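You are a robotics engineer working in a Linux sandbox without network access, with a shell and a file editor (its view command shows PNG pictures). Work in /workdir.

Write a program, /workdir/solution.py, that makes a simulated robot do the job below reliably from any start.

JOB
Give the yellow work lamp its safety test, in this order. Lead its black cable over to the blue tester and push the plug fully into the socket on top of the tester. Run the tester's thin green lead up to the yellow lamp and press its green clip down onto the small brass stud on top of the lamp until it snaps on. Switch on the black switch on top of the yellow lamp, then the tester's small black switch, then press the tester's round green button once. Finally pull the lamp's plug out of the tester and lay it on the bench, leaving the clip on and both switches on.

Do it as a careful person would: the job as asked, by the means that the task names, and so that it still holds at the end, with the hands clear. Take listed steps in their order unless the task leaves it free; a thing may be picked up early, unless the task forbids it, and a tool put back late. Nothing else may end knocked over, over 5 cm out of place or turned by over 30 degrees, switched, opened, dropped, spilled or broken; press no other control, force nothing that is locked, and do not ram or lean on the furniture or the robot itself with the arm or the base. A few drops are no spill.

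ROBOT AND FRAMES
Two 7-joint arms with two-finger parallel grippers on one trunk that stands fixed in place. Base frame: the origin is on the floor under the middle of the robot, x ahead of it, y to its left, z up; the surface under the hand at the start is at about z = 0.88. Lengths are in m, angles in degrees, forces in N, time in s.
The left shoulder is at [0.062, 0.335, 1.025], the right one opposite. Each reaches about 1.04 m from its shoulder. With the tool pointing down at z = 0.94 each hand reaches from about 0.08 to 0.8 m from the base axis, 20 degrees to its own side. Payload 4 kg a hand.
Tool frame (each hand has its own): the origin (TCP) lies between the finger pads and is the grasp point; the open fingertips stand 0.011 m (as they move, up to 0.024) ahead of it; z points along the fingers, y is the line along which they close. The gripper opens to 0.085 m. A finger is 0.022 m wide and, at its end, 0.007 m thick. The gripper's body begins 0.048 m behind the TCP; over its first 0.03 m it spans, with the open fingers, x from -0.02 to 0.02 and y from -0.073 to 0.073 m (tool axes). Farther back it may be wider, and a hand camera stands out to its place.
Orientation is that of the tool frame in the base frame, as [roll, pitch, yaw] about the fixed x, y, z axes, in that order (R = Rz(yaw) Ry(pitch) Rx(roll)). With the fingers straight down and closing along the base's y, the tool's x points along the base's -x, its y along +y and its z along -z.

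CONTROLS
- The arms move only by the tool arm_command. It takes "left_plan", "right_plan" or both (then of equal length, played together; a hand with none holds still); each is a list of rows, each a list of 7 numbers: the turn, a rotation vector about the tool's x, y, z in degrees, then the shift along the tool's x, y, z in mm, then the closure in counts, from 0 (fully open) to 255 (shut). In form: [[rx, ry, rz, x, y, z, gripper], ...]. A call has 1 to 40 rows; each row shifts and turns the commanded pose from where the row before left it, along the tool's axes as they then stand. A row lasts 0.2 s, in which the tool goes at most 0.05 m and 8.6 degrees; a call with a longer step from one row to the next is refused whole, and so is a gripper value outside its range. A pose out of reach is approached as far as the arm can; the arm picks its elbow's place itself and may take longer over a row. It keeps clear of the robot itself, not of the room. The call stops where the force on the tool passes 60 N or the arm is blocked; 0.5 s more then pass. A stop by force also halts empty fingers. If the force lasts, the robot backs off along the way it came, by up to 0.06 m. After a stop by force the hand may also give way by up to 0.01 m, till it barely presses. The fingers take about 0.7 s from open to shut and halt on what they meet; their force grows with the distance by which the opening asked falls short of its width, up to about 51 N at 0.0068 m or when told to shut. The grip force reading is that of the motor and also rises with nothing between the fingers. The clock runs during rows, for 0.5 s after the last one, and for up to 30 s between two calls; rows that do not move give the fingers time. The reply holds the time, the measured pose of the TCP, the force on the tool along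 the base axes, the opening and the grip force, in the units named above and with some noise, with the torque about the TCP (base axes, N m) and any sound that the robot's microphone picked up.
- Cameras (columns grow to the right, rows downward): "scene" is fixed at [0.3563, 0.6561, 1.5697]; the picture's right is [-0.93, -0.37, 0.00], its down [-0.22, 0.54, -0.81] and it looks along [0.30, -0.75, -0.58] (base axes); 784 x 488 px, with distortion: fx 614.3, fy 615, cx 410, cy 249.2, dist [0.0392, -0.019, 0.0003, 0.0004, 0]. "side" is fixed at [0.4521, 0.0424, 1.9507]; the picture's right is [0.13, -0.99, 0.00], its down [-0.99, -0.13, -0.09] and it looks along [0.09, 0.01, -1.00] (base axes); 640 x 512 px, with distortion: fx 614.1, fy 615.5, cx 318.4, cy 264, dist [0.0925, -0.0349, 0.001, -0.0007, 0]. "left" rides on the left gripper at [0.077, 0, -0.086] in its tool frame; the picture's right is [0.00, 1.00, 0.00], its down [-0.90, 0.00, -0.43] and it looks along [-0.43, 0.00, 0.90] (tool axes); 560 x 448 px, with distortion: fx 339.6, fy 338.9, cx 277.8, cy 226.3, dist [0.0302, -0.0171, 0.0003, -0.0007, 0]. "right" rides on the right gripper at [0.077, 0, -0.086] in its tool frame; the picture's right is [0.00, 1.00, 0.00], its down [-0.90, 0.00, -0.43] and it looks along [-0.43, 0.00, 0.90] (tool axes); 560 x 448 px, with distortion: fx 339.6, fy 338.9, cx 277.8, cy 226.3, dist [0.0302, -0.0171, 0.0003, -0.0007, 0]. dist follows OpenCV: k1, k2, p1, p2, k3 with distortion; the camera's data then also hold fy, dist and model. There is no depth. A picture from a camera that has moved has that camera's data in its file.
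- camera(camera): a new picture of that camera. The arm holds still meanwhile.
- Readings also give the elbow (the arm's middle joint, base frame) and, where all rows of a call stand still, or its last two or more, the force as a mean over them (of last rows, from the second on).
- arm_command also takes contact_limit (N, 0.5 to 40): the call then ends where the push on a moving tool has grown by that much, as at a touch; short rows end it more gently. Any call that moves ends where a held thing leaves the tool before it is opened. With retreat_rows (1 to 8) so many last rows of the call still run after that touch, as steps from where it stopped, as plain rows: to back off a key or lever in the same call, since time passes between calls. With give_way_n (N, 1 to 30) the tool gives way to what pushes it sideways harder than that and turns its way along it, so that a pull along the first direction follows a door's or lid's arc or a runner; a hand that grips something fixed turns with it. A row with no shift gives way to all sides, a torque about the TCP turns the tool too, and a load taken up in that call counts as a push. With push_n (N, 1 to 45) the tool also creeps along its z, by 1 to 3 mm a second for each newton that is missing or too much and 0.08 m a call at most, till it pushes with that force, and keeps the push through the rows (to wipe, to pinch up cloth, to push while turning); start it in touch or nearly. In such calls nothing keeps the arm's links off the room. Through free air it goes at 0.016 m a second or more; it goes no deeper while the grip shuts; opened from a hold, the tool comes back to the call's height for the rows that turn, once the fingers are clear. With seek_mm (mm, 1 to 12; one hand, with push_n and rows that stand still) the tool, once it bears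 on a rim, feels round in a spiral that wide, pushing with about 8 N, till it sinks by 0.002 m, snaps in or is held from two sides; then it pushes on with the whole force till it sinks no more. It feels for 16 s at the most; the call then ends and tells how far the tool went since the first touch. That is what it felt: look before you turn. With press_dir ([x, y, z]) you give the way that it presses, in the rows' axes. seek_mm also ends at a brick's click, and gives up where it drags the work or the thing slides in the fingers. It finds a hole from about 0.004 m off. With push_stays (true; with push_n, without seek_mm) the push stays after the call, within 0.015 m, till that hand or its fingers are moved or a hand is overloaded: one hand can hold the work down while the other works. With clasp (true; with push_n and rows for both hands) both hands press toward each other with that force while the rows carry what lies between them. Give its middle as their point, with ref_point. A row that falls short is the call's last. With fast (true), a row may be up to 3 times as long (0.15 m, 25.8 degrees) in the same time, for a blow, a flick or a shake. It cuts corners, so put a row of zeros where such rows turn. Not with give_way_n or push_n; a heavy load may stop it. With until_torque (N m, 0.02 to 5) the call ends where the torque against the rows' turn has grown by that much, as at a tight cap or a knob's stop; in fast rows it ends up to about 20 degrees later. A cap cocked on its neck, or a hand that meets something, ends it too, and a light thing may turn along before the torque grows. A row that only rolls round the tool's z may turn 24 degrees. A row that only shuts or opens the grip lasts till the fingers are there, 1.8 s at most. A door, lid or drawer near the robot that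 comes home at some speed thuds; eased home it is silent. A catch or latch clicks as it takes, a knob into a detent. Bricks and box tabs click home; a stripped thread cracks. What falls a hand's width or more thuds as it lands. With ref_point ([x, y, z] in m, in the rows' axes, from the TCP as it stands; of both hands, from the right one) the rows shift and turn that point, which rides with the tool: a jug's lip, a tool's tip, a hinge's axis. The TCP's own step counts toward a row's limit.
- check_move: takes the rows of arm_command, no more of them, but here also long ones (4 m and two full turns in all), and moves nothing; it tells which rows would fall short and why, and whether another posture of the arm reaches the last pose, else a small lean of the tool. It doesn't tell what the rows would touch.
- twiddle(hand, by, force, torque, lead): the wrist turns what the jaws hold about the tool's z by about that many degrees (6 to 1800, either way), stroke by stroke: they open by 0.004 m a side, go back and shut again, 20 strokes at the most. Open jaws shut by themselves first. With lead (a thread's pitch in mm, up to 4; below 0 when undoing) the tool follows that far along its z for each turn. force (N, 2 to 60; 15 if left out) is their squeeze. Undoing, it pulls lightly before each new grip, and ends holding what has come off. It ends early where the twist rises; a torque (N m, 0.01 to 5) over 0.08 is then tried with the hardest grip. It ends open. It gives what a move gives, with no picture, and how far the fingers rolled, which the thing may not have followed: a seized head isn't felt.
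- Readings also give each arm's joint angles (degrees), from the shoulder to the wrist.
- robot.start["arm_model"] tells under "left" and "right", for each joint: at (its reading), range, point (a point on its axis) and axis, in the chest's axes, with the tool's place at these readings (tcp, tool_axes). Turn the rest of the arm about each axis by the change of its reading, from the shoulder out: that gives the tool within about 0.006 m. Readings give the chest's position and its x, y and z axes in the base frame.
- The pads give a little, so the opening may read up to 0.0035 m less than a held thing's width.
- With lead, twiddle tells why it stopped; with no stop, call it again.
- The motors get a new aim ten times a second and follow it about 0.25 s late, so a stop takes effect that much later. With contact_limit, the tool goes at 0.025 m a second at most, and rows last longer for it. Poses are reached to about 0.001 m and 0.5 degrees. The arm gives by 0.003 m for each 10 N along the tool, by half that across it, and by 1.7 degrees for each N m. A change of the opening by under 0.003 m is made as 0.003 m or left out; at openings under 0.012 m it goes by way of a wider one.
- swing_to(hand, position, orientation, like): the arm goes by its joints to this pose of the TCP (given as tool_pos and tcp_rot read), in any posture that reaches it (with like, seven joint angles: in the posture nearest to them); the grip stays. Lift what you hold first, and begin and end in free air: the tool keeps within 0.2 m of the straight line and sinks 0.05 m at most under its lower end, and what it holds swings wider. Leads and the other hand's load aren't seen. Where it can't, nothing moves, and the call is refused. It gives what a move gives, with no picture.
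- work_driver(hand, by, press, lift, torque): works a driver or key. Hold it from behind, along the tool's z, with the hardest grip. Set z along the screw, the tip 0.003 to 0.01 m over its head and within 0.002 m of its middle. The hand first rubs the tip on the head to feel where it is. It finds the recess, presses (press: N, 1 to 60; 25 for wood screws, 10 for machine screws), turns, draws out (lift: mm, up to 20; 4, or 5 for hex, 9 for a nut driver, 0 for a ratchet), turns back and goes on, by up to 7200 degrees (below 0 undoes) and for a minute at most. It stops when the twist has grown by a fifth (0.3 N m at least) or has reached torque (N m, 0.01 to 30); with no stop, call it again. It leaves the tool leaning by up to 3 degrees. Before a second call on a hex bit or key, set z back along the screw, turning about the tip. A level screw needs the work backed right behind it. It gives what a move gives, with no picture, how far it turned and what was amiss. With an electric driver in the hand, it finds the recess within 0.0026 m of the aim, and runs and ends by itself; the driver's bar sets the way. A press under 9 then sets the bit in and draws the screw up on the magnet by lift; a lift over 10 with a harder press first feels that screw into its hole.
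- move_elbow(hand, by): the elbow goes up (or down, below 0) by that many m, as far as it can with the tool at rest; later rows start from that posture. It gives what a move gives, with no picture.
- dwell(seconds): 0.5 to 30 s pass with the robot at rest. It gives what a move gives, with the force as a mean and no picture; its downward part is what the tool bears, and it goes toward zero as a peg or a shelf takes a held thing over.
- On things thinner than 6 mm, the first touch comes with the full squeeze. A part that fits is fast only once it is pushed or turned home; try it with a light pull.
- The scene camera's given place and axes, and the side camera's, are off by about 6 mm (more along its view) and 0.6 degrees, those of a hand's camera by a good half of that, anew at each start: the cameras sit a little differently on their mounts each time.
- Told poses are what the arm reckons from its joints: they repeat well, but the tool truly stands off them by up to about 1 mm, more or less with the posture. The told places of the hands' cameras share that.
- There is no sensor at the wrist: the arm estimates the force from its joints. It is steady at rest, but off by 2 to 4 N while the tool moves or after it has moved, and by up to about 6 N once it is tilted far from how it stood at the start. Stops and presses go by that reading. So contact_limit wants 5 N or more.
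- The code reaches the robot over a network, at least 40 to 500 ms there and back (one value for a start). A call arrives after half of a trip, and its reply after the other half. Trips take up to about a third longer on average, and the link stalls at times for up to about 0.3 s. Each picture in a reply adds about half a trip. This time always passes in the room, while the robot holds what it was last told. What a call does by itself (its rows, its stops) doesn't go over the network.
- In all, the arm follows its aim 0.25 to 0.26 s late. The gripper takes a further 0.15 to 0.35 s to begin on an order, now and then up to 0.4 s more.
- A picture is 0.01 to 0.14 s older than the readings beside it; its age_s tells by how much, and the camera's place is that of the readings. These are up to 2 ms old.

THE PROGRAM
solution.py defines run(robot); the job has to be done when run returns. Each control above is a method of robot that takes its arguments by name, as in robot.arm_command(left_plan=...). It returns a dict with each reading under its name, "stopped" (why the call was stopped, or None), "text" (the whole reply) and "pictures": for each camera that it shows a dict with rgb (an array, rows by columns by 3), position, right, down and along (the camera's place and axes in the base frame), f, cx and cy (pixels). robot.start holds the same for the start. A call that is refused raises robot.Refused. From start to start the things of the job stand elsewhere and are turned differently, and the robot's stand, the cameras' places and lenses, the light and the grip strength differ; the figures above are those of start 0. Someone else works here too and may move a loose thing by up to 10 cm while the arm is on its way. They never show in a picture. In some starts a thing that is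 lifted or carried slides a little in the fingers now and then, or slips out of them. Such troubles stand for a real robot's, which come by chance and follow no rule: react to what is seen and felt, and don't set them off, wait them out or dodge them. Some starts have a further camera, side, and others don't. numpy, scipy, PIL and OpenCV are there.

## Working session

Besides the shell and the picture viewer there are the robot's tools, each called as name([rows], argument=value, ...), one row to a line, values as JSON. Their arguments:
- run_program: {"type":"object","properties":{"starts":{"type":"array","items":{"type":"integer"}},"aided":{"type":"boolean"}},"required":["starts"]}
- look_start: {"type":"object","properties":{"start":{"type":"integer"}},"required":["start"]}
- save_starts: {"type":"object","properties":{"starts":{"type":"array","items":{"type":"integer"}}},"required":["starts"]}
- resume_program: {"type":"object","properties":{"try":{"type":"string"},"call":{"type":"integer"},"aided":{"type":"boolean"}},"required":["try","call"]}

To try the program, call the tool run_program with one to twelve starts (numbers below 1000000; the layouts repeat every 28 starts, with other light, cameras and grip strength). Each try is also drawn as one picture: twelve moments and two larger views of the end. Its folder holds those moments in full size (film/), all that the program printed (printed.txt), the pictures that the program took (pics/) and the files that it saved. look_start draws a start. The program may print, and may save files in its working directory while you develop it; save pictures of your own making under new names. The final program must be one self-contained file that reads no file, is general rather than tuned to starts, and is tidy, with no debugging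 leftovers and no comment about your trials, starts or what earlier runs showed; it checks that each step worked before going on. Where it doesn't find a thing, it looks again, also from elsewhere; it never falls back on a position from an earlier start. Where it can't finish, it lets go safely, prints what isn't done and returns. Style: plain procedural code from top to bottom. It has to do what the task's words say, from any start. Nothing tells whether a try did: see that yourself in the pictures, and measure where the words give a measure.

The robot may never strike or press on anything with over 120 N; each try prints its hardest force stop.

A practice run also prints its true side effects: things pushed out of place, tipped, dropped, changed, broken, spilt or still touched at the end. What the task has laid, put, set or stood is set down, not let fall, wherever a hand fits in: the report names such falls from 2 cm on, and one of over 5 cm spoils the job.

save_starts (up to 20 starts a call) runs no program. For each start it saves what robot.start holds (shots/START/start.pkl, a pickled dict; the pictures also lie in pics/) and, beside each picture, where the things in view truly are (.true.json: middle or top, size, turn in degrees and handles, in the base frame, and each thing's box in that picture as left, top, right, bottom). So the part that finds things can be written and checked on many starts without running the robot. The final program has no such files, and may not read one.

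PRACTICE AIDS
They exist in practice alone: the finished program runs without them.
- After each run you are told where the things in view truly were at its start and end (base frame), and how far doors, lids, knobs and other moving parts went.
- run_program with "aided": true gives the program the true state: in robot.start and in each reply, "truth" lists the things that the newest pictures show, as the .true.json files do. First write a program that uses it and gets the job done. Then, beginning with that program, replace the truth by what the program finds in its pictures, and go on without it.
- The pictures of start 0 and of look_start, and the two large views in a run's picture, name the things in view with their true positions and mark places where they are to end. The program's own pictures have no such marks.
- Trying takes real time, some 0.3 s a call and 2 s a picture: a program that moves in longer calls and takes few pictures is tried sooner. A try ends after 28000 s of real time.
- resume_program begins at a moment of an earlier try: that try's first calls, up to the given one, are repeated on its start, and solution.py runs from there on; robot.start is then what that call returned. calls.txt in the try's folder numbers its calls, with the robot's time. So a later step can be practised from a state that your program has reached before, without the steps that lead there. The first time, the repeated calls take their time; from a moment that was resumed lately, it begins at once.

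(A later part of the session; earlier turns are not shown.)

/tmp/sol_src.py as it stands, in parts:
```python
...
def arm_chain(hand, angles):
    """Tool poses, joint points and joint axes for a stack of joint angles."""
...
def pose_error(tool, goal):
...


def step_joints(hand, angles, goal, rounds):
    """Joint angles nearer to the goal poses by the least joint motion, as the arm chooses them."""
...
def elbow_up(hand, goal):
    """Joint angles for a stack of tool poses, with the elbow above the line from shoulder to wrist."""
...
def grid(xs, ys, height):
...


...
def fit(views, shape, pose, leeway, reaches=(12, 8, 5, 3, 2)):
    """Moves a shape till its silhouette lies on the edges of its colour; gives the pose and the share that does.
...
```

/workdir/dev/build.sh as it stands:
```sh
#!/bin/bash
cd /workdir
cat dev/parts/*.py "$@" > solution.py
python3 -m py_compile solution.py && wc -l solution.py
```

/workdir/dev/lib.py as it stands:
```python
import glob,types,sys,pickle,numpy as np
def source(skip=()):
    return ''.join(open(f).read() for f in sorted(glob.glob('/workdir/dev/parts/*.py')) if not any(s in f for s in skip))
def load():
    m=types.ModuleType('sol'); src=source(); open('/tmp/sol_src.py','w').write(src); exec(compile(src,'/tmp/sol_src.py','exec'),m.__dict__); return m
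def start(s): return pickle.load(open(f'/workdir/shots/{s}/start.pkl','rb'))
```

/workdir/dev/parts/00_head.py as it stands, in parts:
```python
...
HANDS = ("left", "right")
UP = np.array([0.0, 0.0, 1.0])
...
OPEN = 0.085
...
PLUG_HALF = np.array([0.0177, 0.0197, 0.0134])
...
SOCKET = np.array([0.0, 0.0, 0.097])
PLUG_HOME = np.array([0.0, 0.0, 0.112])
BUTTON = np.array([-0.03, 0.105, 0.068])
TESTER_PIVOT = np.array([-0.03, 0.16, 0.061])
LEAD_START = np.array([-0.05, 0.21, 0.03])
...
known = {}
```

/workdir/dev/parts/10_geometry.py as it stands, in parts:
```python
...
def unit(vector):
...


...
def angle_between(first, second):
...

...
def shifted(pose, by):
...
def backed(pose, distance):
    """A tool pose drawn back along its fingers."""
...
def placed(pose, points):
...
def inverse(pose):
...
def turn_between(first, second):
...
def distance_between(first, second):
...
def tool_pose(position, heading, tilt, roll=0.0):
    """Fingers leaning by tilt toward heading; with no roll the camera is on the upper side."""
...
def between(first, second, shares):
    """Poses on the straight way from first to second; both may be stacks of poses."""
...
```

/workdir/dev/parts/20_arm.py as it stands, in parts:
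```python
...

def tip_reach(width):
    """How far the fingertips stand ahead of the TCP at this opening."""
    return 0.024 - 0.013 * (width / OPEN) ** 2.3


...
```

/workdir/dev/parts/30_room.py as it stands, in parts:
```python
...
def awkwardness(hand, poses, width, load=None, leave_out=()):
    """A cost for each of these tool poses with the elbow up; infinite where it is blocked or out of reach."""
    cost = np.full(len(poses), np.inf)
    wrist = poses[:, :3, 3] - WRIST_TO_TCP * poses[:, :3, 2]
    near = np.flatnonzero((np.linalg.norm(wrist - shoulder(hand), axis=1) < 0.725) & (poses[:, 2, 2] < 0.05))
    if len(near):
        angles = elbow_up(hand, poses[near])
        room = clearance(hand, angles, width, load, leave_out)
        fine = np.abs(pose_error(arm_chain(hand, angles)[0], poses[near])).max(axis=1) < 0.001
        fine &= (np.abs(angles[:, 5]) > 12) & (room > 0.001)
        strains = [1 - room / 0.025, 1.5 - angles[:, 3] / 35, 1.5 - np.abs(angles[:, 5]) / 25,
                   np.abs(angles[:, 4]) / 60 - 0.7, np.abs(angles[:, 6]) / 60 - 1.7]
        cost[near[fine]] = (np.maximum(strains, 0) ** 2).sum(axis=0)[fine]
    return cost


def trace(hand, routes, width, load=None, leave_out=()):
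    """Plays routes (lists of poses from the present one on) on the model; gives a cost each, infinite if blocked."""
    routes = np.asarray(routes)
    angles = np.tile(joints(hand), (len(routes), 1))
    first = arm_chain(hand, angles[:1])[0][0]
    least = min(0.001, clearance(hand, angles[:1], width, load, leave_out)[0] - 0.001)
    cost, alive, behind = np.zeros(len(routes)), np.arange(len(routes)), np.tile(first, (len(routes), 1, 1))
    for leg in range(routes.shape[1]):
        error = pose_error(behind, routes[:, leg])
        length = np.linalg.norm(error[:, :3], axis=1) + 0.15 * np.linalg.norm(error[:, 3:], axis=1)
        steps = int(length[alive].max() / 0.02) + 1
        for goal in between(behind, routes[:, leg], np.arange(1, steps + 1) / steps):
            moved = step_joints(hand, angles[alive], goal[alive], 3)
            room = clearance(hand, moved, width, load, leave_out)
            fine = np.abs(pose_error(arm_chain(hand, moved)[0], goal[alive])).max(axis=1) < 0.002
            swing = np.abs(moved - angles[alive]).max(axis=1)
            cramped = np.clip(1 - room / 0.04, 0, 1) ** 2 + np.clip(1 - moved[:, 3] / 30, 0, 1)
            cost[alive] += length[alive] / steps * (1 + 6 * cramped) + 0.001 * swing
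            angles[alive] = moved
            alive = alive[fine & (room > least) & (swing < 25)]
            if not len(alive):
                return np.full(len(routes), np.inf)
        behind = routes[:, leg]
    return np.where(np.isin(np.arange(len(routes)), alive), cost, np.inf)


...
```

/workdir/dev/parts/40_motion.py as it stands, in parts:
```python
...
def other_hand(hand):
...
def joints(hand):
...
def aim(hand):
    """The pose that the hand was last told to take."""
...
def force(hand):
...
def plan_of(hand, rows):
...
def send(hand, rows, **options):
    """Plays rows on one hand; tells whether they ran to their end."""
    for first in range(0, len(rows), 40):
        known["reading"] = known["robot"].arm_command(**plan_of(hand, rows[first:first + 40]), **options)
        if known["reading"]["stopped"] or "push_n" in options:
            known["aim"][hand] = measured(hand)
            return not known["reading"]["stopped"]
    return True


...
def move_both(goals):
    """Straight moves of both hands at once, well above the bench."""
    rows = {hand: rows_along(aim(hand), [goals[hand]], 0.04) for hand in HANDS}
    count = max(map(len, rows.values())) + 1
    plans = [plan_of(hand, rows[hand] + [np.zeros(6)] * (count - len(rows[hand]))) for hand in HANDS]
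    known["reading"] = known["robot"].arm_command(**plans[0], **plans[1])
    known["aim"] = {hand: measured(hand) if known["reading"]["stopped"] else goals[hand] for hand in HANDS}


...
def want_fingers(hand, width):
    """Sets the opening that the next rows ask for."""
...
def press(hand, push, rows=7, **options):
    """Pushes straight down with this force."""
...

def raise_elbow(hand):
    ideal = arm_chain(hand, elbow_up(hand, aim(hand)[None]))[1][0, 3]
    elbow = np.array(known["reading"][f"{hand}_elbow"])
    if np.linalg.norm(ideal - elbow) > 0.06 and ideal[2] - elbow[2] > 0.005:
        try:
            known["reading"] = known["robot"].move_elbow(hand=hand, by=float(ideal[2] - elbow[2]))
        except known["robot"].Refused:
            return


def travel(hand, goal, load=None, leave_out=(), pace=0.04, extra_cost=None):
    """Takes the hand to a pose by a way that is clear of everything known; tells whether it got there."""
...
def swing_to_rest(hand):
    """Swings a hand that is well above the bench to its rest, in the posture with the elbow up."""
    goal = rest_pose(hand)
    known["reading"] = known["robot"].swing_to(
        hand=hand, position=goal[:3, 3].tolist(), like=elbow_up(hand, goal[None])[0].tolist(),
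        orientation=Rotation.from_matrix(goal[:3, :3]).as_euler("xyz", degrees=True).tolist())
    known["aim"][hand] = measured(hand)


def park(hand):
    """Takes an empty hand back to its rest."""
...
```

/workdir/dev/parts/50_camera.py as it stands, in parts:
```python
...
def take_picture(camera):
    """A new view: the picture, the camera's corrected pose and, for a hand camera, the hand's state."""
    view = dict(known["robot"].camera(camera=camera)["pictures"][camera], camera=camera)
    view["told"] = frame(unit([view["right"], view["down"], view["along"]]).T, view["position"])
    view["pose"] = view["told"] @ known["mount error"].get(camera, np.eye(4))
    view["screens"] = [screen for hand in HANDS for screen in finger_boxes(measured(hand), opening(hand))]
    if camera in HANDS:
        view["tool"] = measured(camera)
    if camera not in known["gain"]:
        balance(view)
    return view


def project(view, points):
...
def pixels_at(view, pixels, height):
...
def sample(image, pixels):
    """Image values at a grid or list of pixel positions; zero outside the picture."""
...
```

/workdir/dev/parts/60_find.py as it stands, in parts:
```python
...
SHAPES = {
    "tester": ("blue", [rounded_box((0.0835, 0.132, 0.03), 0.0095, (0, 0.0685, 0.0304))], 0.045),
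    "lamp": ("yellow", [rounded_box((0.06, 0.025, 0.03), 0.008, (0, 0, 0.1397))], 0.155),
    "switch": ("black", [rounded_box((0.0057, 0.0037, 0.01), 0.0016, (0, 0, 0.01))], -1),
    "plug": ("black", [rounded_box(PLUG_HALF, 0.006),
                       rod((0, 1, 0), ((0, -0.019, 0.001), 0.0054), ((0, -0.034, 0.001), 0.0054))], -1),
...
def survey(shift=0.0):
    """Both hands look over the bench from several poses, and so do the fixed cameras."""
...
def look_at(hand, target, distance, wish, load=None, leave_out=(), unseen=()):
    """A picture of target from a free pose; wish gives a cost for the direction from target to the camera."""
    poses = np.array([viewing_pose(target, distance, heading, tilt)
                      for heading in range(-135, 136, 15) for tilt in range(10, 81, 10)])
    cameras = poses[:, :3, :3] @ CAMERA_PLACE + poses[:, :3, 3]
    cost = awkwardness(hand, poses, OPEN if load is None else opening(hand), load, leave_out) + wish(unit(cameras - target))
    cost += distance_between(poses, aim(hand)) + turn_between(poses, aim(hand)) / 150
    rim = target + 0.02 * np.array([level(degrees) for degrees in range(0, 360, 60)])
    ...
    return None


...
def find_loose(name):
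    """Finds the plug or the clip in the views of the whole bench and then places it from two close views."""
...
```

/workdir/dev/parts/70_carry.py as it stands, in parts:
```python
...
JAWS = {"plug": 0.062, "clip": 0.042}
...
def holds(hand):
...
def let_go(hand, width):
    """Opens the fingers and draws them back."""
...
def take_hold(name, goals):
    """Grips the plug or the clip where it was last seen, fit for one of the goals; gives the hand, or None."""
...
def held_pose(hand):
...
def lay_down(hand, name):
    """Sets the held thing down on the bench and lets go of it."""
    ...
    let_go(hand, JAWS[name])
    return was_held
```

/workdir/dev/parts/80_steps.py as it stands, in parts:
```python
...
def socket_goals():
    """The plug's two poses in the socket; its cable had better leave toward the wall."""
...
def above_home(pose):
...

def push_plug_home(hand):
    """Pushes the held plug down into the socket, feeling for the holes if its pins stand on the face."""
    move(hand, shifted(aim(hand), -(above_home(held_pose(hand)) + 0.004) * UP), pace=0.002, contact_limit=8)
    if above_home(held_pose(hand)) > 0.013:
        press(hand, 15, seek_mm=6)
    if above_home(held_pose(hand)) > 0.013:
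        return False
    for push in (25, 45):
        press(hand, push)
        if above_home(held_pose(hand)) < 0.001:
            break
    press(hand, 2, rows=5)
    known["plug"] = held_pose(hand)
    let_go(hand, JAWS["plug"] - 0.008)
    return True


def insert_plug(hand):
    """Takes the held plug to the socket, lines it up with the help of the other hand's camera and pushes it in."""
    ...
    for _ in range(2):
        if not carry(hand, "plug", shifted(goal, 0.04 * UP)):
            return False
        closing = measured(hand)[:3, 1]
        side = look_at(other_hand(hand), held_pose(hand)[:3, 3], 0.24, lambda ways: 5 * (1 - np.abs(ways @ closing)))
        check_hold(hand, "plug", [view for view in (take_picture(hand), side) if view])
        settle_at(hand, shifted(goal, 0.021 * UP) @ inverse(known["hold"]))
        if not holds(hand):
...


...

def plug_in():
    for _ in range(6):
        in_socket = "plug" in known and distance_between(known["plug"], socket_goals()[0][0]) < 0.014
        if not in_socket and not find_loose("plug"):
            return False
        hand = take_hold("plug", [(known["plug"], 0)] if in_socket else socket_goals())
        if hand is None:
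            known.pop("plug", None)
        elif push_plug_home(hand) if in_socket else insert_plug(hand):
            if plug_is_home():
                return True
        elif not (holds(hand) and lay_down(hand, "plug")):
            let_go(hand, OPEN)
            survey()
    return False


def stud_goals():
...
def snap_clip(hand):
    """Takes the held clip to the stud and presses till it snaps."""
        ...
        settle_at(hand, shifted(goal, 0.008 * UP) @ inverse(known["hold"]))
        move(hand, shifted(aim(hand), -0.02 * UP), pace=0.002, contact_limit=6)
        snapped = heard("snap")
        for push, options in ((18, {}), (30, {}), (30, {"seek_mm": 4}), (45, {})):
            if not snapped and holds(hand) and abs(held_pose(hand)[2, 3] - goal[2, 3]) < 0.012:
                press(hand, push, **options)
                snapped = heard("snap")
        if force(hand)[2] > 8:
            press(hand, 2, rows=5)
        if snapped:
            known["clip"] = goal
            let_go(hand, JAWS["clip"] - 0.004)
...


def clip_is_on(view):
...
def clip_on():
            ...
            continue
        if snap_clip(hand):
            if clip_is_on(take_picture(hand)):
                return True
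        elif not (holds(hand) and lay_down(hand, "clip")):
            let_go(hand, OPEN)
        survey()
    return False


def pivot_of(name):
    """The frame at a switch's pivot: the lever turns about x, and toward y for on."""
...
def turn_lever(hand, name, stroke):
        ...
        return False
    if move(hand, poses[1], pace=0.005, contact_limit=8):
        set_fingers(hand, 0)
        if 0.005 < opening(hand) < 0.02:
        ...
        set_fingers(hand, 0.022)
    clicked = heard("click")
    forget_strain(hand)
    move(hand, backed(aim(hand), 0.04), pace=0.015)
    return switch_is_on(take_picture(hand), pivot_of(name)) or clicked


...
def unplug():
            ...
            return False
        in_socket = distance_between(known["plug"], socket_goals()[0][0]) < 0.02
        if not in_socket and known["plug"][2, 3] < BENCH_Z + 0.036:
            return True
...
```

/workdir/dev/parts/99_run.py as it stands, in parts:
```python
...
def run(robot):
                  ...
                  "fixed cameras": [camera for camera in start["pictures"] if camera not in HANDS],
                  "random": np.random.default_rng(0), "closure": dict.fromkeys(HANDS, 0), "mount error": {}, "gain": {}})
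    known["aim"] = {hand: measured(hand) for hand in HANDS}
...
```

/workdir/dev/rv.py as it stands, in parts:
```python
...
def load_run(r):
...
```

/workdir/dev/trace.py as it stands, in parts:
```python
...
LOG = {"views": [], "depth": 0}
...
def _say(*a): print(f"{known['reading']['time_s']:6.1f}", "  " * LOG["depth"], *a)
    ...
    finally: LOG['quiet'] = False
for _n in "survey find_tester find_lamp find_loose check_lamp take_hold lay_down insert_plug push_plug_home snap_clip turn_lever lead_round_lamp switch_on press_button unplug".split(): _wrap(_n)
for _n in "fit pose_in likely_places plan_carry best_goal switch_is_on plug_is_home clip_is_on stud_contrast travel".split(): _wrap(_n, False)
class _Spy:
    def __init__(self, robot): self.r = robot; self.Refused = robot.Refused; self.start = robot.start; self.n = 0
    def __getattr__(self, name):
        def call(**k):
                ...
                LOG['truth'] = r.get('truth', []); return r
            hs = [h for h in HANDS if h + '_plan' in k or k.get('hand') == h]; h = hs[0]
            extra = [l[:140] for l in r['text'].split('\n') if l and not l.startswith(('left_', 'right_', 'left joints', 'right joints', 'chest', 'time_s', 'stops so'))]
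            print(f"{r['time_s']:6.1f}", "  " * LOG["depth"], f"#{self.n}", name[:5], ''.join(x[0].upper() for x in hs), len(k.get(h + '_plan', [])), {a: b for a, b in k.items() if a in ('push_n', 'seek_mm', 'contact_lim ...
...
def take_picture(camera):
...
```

View /tmp/a.png

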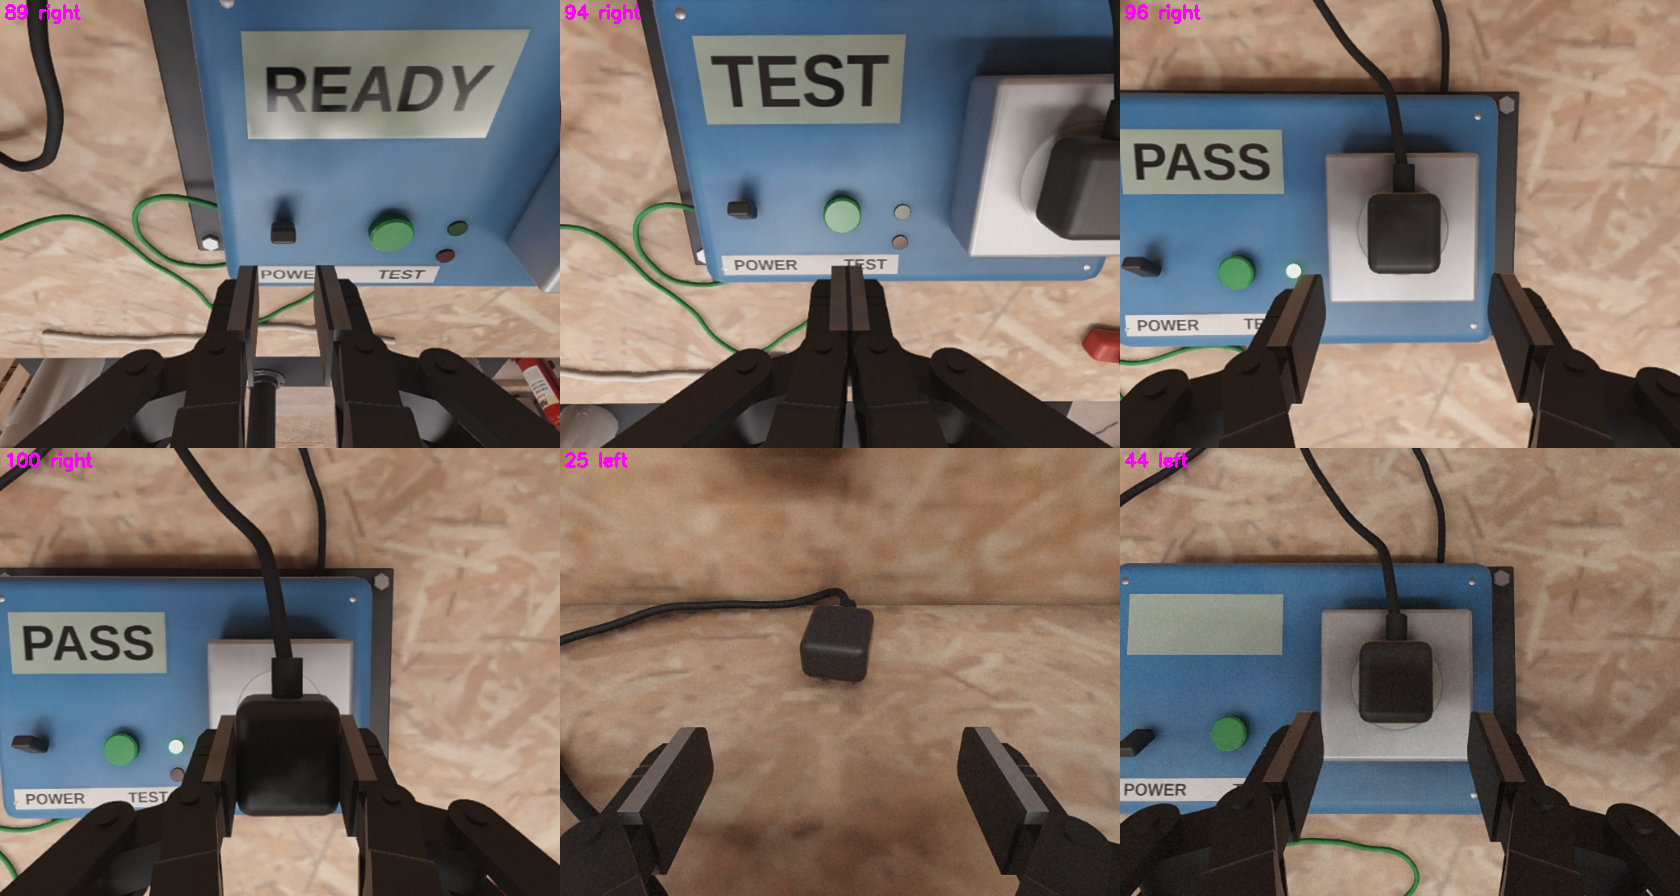

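```bash
cd /workdir; cat > /tmp/t3.py <<'EOF'
import sys; sys.path.insert(0,'/workdir/dev')
from lib import *; from rv import *
m=load(); V,K=load_run(11); m.known.update(K)
v=rgb(V[96]); T=m.inverse(K['tester'])
print(m.placed(T,m.pixels_at(v,[[1293-1120,271]],0.942)))
v=rgb(V[94]); print(m.placed(T,m.pixels_at(v,[[902-560,212],[899-560,242],[842-560,215],[693-560,37],[905-560,35],[900-560,123],[707-560,124]],0.942)))
for i in (89,94,96,100):
    v=rgb(V[i]); print(i,[np.round(m.sample(v['rgb'],m.project(v,m.placed(K['tester'],[p])))[0,0]) for p in ([-0.028,0.074,0.062],[-0.044,0.074,0.062],[-0.01,0.074,0.062])])
EOF
python3 /tmp/t3.py
```

```text
[[-0.02959662  0.07004077  0.06211543]]
[[-0.02900822  0.0710229   0.06211614]
 [-0.04856483  0.0714362   0.06212436]
 [-0.0305352   0.10558457  0.06214979]
 [ 0.05960454  0.17385775  0.06217898]
 [ 0.05971345  0.07610562  0.06208548]
 [ 0.02057228  0.07562729  0.06210069]
 [ 0.02087064  0.17436845  0.06219498]]
89 [array([52., 68., 48.], dtype=float32), array([45., 26., 30.], dtype=float32), array([ 90., 118., 145.], dtype=float32)]
94 [array([157., 159., 147.], dtype=float32), array([ 93., 103., 119.], dtype=float32), array([110., 138., 163.], dtype=float32)]
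96 [array([212., 229., 225.], dtype=float32), array([35., 32., 22.], dtype=float32), array([ 86., 122., 154.], dtype=float32)]
100 [array([197., 218., 212.], dtype=float32), array([107., 134., 159.], dtype=float32), array([ 91., 126., 159.], dtype=float32)]
```

```bash
cd /workdir; cat > /tmp/ed.py <<'EOF'
import re,sys
def sub(f,a,b,n=1):
    p=f'/workdir/dev/parts/{f}.py' if '/' not in f else f; s=open(p).read()
    assert s.count(a)>=1,(f,a[:60]); assert n==0 or s.count(a)==n,(f,a[:60],s.count(a))
    open(p,'w').write(s.replace(a,b))
def func(f,name,new):
    p=f'/workdir/dev/parts/{f}.py'; s=open(p).read()
    m=re.search(rf'^def {name}\(.*?(?=^\S|\Z)',s[:],re.S|re.M) 
    start=m.start(); m2=re.compile(r'^\S',re.M).search(s,s.index('\n',start)+1)
    end=m2.start() if m2 else len(s)
    tail='\n\n' if m2 else ''
    open(p,'w').write(s[:start]+(new.strip('\n')+'\n'+tail if new.strip() else '')+s[end:])
EOF
cp /tmp/ed.py dev/ed.py; cat > /tmp/e1.py <<'EOF'
import sys; sys.path.insert(0,'/workdir/dev')
from ed import *
sub('00_head','PLUG_HOME = np.array([0.0, 0.0, 0.112])','PLUG_HOME = np.array([0.0, 0.0, 0.109])')
sub('00_head','TESTER_PIVOT =','DISPLAY = np.array([0.04, 0.125, 0.062])\nTESTER_PIVOT =')
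func('40_motion','heard','''
def call(control, **arguments):
    """Uses one of the robot's controls and keeps the readings and the sounds of its reply."""
    reply = getattr(known["robot"], control)(**arguments)
    known["sounds"] += [line for line in reply["text"].splitlines() if line.startswith("heard")]
    if control != "camera":
        known["reading"] = reply
    return reply


def listen():
    known["sounds"] = []


def heard(sound):
    """Whether there was such a sound since listening began."""
    return any(sound in line for line in known["sounds"])
''')
sub('40_motion','known["reading"] = known["robot"].arm_command(**plan_of(hand, rows[first:first + 40]), **options)','call("arm_command", **plan_of(hand, rows[first:first + 40]), **options)')
sub('40_motion','known["reading"] = known["robot"].arm_command(**plans[0], **plans[1])','call("arm_command", **plans[0], **plans[1])')
sub('40_motion','known["reading"] = known["robot"].move_elbow(hand=hand, by=float(ideal[2] - elbow[2]))','call("move_elbow", hand=hand, by=float(ideal[2] - elbow[2]))')
sub('40_motion','''    known["reading"] = known["robot"].swing_to(
        hand=hand, position=goal[:3, 3].tolist(), like=elbow_up(hand, goal[None])[0].tolist(),
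        orientation=''','''    call("swing_to", hand=hand, position=goal[:3, 3].tolist(), like=elbow_up(hand, goal[None])[0].tolist(),
         orientation=''')
sub('40_motion','''def raise_elbow(hand):''','''def press_till_snap(hand, pushes):
    """Presses harder and harder till something snaps in, then eases off; tells whether it did."""
    for push in pushes:
        if not heard("snap"):
            press(hand, push)
    if not heard("snap") and pushes[-1] == 45:
        send(hand, [np.r_[0, 0, 0, -aim(hand)[2, :3]]] * 5 + [np.zeros(6)] * 2)
    press(hand, 2, rows=5)
    return heard("snap")


def raise_elbow(hand):''')
sub('50_camera','known["robot"].camera(camera=camera)','call("camera", camera=camera)')
func('50_camera','pixels_at','')
sub('30_room','1.5 - np.abs(angles[:, 5]) / 25,','np.minimum(1.5 - angles[:, 5] / 25, 1.7),')
sub('30_room','''            cost[alive] += length[alive] / steps * (1 + 6 * cramped) + 0.001 * swing
''','''            cramped += np.clip(1 - np.abs(moved[:, 5]) / 25, 0, 1) + (elbow_aside(points) / 0.25) ** 2
            cost[alive] += length[alive] / steps * (1 + 6 * cramped) + 0.002 * swing
''')
sub('30_room','''            fine = np.abs(pose_error(arm_chain(hand, moved)[0], goal[alive])).max(axis=1) < 0.002
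''','''            tool, points, _ = arm_chain(hand, moved)
            fine = np.abs(pose_error(tool, goal[alive])).max(axis=1) < 0.002
''')
sub('20_arm','''def tip_reach(width):''','''def elbow_aside(points):
    """How far the elbow stands off the upright plane through shoulder and wrist."""
    return np.abs(np.sum((points[:, 3] - points[:, 1]) * unit(np.cross(points[:, 5] - points[:, 1], UP)), axis=1))


def tip_reach(width):''')
sub('60_find','for tilt in range(10, 81, 10)])','for tilt in range(10, 71, 10)])')
func('80_steps','push_plug_home','''
def push_plug_home(hand):
    """Pushes the held plug down into the socket, feeling for the holes if its pins stand on the face."""
    listen()
    move(hand, shifted(aim(hand), -(above_home(held_pose(hand)) + 0.002) * UP), pace=0.002, contact_limit=8)
    if above_home(held_pose(hand)) > 0.016:
        press(hand, 15, seek_mm=6)
    if above_home(held_pose(hand)) > 0.016:
        return False
    if press_till_snap(hand, (25, 45)):
        known["plug"] = min((goal for goal, _ in socket_goals()), key=lambda goal: turn_between(goal, held_pose(hand)))
    else:
        known["plug"] = held_pose(hand)
    let_go(hand, JAWS["plug"] - 0.008)
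    return True
''')
sub('80_steps','shifted(goal, 0.04 * UP)):\n            return False\n        closing','shifted(goal, 0.042 * UP)):\n            return False\n        closing')
sub('80_steps','shifted(goal, 0.021 * UP)','shifted(goal, 0.024 * UP)')
func('80_steps','plug_is_home','''
def plug_in_socket():
    return "plug" in known and distance_between(known["plug"], socket_goals()[0][0]) < 0.017


def look_at_plug():
    """Places the plug anew with both hands' cameras, from where they are, or forgets it if it is not there."""
    views = [take_picture(hand) for hand in HANDS]
    known["plug"], share = fit(views, SHAPES["plug"], known["plug"], (0.003, 0.003, 0.006, 4, 4, 4), (16, 10, 6, 3, 2))
    if share < 0.3:
        del known["plug"]


def hover_over(top, leave_out):
    """Brings shut fingertips over a point; gives the hand and the pose in which they touch it."""
    poses = np.array([backed(tool_pose(top, heading, tilt), tip_reach(0))
                      for heading in range(-90, 91, 15) for tilt in (0, 10, 20)])
    choices = []
    for hand in HANDS:
        costs = awkwardness(hand, poses, 0.0, None, leave_out + ("other arm",)) + angle_between(poses[:, :3, 2], -UP) / 20
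        costs += distance_between(poses, aim(hand)) + turn_between(poses, aim(hand)) / 200
        costs += (angle_between(poses[:, :3, 0], (1, 0, 0)) / 90) ** 2
        choices += [(cost, hand, pose) for cost, pose in zip(costs, poses) if np.isfinite(cost)]
    for _, hand, pose in sorted(choices, key=lambda choice: choice[0])[:4]:
        park(other_hand(hand))
        want_fingers(hand, 0)
        if travel(hand, shifted(pose, 0.05 * UP)):
            return hand, pose
    return None, None


def press_on_plug():
    """Presses a plug that stands in the socket down with the fingertips."""
    hand, touch = hover_over(placed(known["plug"], PLUG_HALF * UP), ("plug", "socket"))
    if hand:
        move(hand, shifted(touch, 0.01 * UP), pace=0.015)
        move(hand, shifted(touch, -0.02 * UP), pace=0.003, contact_limit=10)
        press_till_snap(hand, (25, 45))
        move(hand, shifted(aim(hand), 0.07 * UP), pace=0.02)
''')
func('80_steps','plug_in','''
def plug_in():
    for _ in range(7):
        if plug_in_socket():
            press_on_plug()
        elif not find_loose("plug"):
            return False
        elif not plug_in_socket():
            hand = take_hold("plug", socket_goals())
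            if hand and not insert_plug(hand):
                put_away(hand, "plug")
        if plug_in_socket():
            look_at_plug()
        if plug_in_socket() and (heard("snap") or above_home(known["plug"]) < 0.0008):
            return True
    return False
''')
sub('80_steps','''        snapped = heard("snap")
        for push, options in ((18, {}), (30, {}), (30, {"seek_mm": 4}), (45, {})):
            if not snapped and holds(hand) and abs(held_pose(hand)[2, 3] - goal[2, 3]) < 0.012:
                press(hand, push, **options)
                snapped = heard("snap")
        if force(hand)[2] > 8:
            press(hand, 2, rows=5)
        if snapped:
''','''        touches = holds(hand) and abs(held_pose(hand)[2, 3] - goal[2, 3]) < 0.011
        if touches and not press_till_snap(hand, (18, 30)):
            press(hand, 20, seek_mm=4)
            press_till_snap(hand, (45,))
        if heard("snap"):
''')
sub('80_steps','''        move(hand, shifted(aim(hand), -0.02 * UP), pace=0.002, contact_limit=6)
''','''        listen()
        move(hand, shifted(aim(hand), -0.02 * UP), pace=0.002, contact_limit=6)
''')
sub('80_steps','''        if snap_clip(hand):
            if clip_is_on(take_picture(hand)):
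                return True
        elif not (holds(hand) and lay_down(hand, "clip")):
            let_go(hand, OPEN)
        survey()
''','''        if not snap_clip(hand):
            put_away(hand, "clip")
        elif clip_is_on(take_picture(hand)):
            return True
        else:
            survey()
''')
sub('70_carry','''    return was_held''','''    return was_held


def put_away(hand, name):
    """After a try that failed: lays down what is still held, and looks over the bench anew."""
    if not (holds(hand) and lay_down(hand, name)):
        let_go(hand, OPEN)
    survey()''')
sub('80_steps','''    if move(hand, poses[1], pace=0.005, contact_limit=8):
''','''    listen()
    if move(hand, poses[1], pace=0.005, contact_limit=8):
''')
sub('80_steps','''    clicked = heard("click")
''','')
sub('80_steps','pivot_of(name)) or clicked','pivot_of(name)) or heard("click")')
func('80_steps','press_button','''
def display(hand):
    """What the tester's display shows, as a unit vector of grey values."""
    view, steps = take_picture(hand), np.linspace(-1, 1, 60)
    points = placed(known["tester"], DISPLAY + grid(0.016 * steps, 0.045 * steps, 0.0))
    grey = sample(cv2.GaussianBlur(view["rgb"][..., 1], (0, 0), 1.5), project(view, points)).ravel()
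    return unit(grey - grey.mean())


def run_test():
    """Presses the button once and waits till the display changes again, at the test's end."""
    hand, touch = hover_over(placed(known["tester"], BUTTON), ("button", "tester"))
    if hand is None:
        return False
    ready = display(hand)
    for limit in (12, 25, 40):
        listen()
        move(hand, shifted(touch, 0.01 * UP), pace=0.015)
        move(hand, shifted(touch, -0.02 * UP), pace=0.003, contact_limit=limit)
        move(hand, shifted(touch, 0.05 * UP), pace=0.02)
        running = display(hand)
        if heard("click") or running @ ready < 0.8:
            for _ in range(6):
                call("dwell", seconds=2)
                if display(hand) @ running < 0.8:
                    break
            return True
    return False
''')
sub('80_steps','''        in_socket = distance_between(known["plug"], socket_goals()[0][0]) < 0.02
        if not in_socket and known''','''        if known''')
sub('99_run','press_button','run_test')
sub('99_run','"gain": {}}','"gain": {}, "sounds": []}')
T='/workdir/dev/trace.py'
sub(T,'press_button','run_test press_on_plug put_away')
sub(T,'plug_is_home ','')
sub(T,'class _Spy:','''_move = move
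def move(hand, *poses, **k):
    q = joints(hand)[None]; a = arm_chain(hand, q)[0][0]
    if len(poses) == 3 and 'contact_limit' not in k:
        for p in poses:
            for g in between(a, p, np.arange(1, 16) / 15): q = step_joints(hand, q, g[None], 3)
            a = p
    r = _move(hand, *poses, **k)
    if len(poses) == 3 and 'contact_limit' not in k:
        e = np.linalg.norm(arm_chain(hand, q)[1][0, 3] - arm_chain(hand, joints(hand)[None])[1][0, 3])
        if e > 0.03: _say('ELBOW OFF', round(e, 3), 'predicted', np.round(q[0]).astype(int).tolist())
    return r
_display = display
def display(hand):
    d = _display(hand); _say('display', round(float(d @ LOG.get('d', d)), 2)); LOG['d'] = d; return d
class _Spy:''')
sub(T,"hs = [h for h in HANDS if h + '_plan' in k or k.get('hand') == h]; h","hs = [h for h in HANDS if h + '_plan' in k or k.get('hand') == h] or ['left']; h")
sub(T,"extra = [l[:140]","extra = [l[:60]")
EOF
python3 /tmp/e1.py && dev/build.sh dev/trace.py
```

```text
1544 solution.py
```

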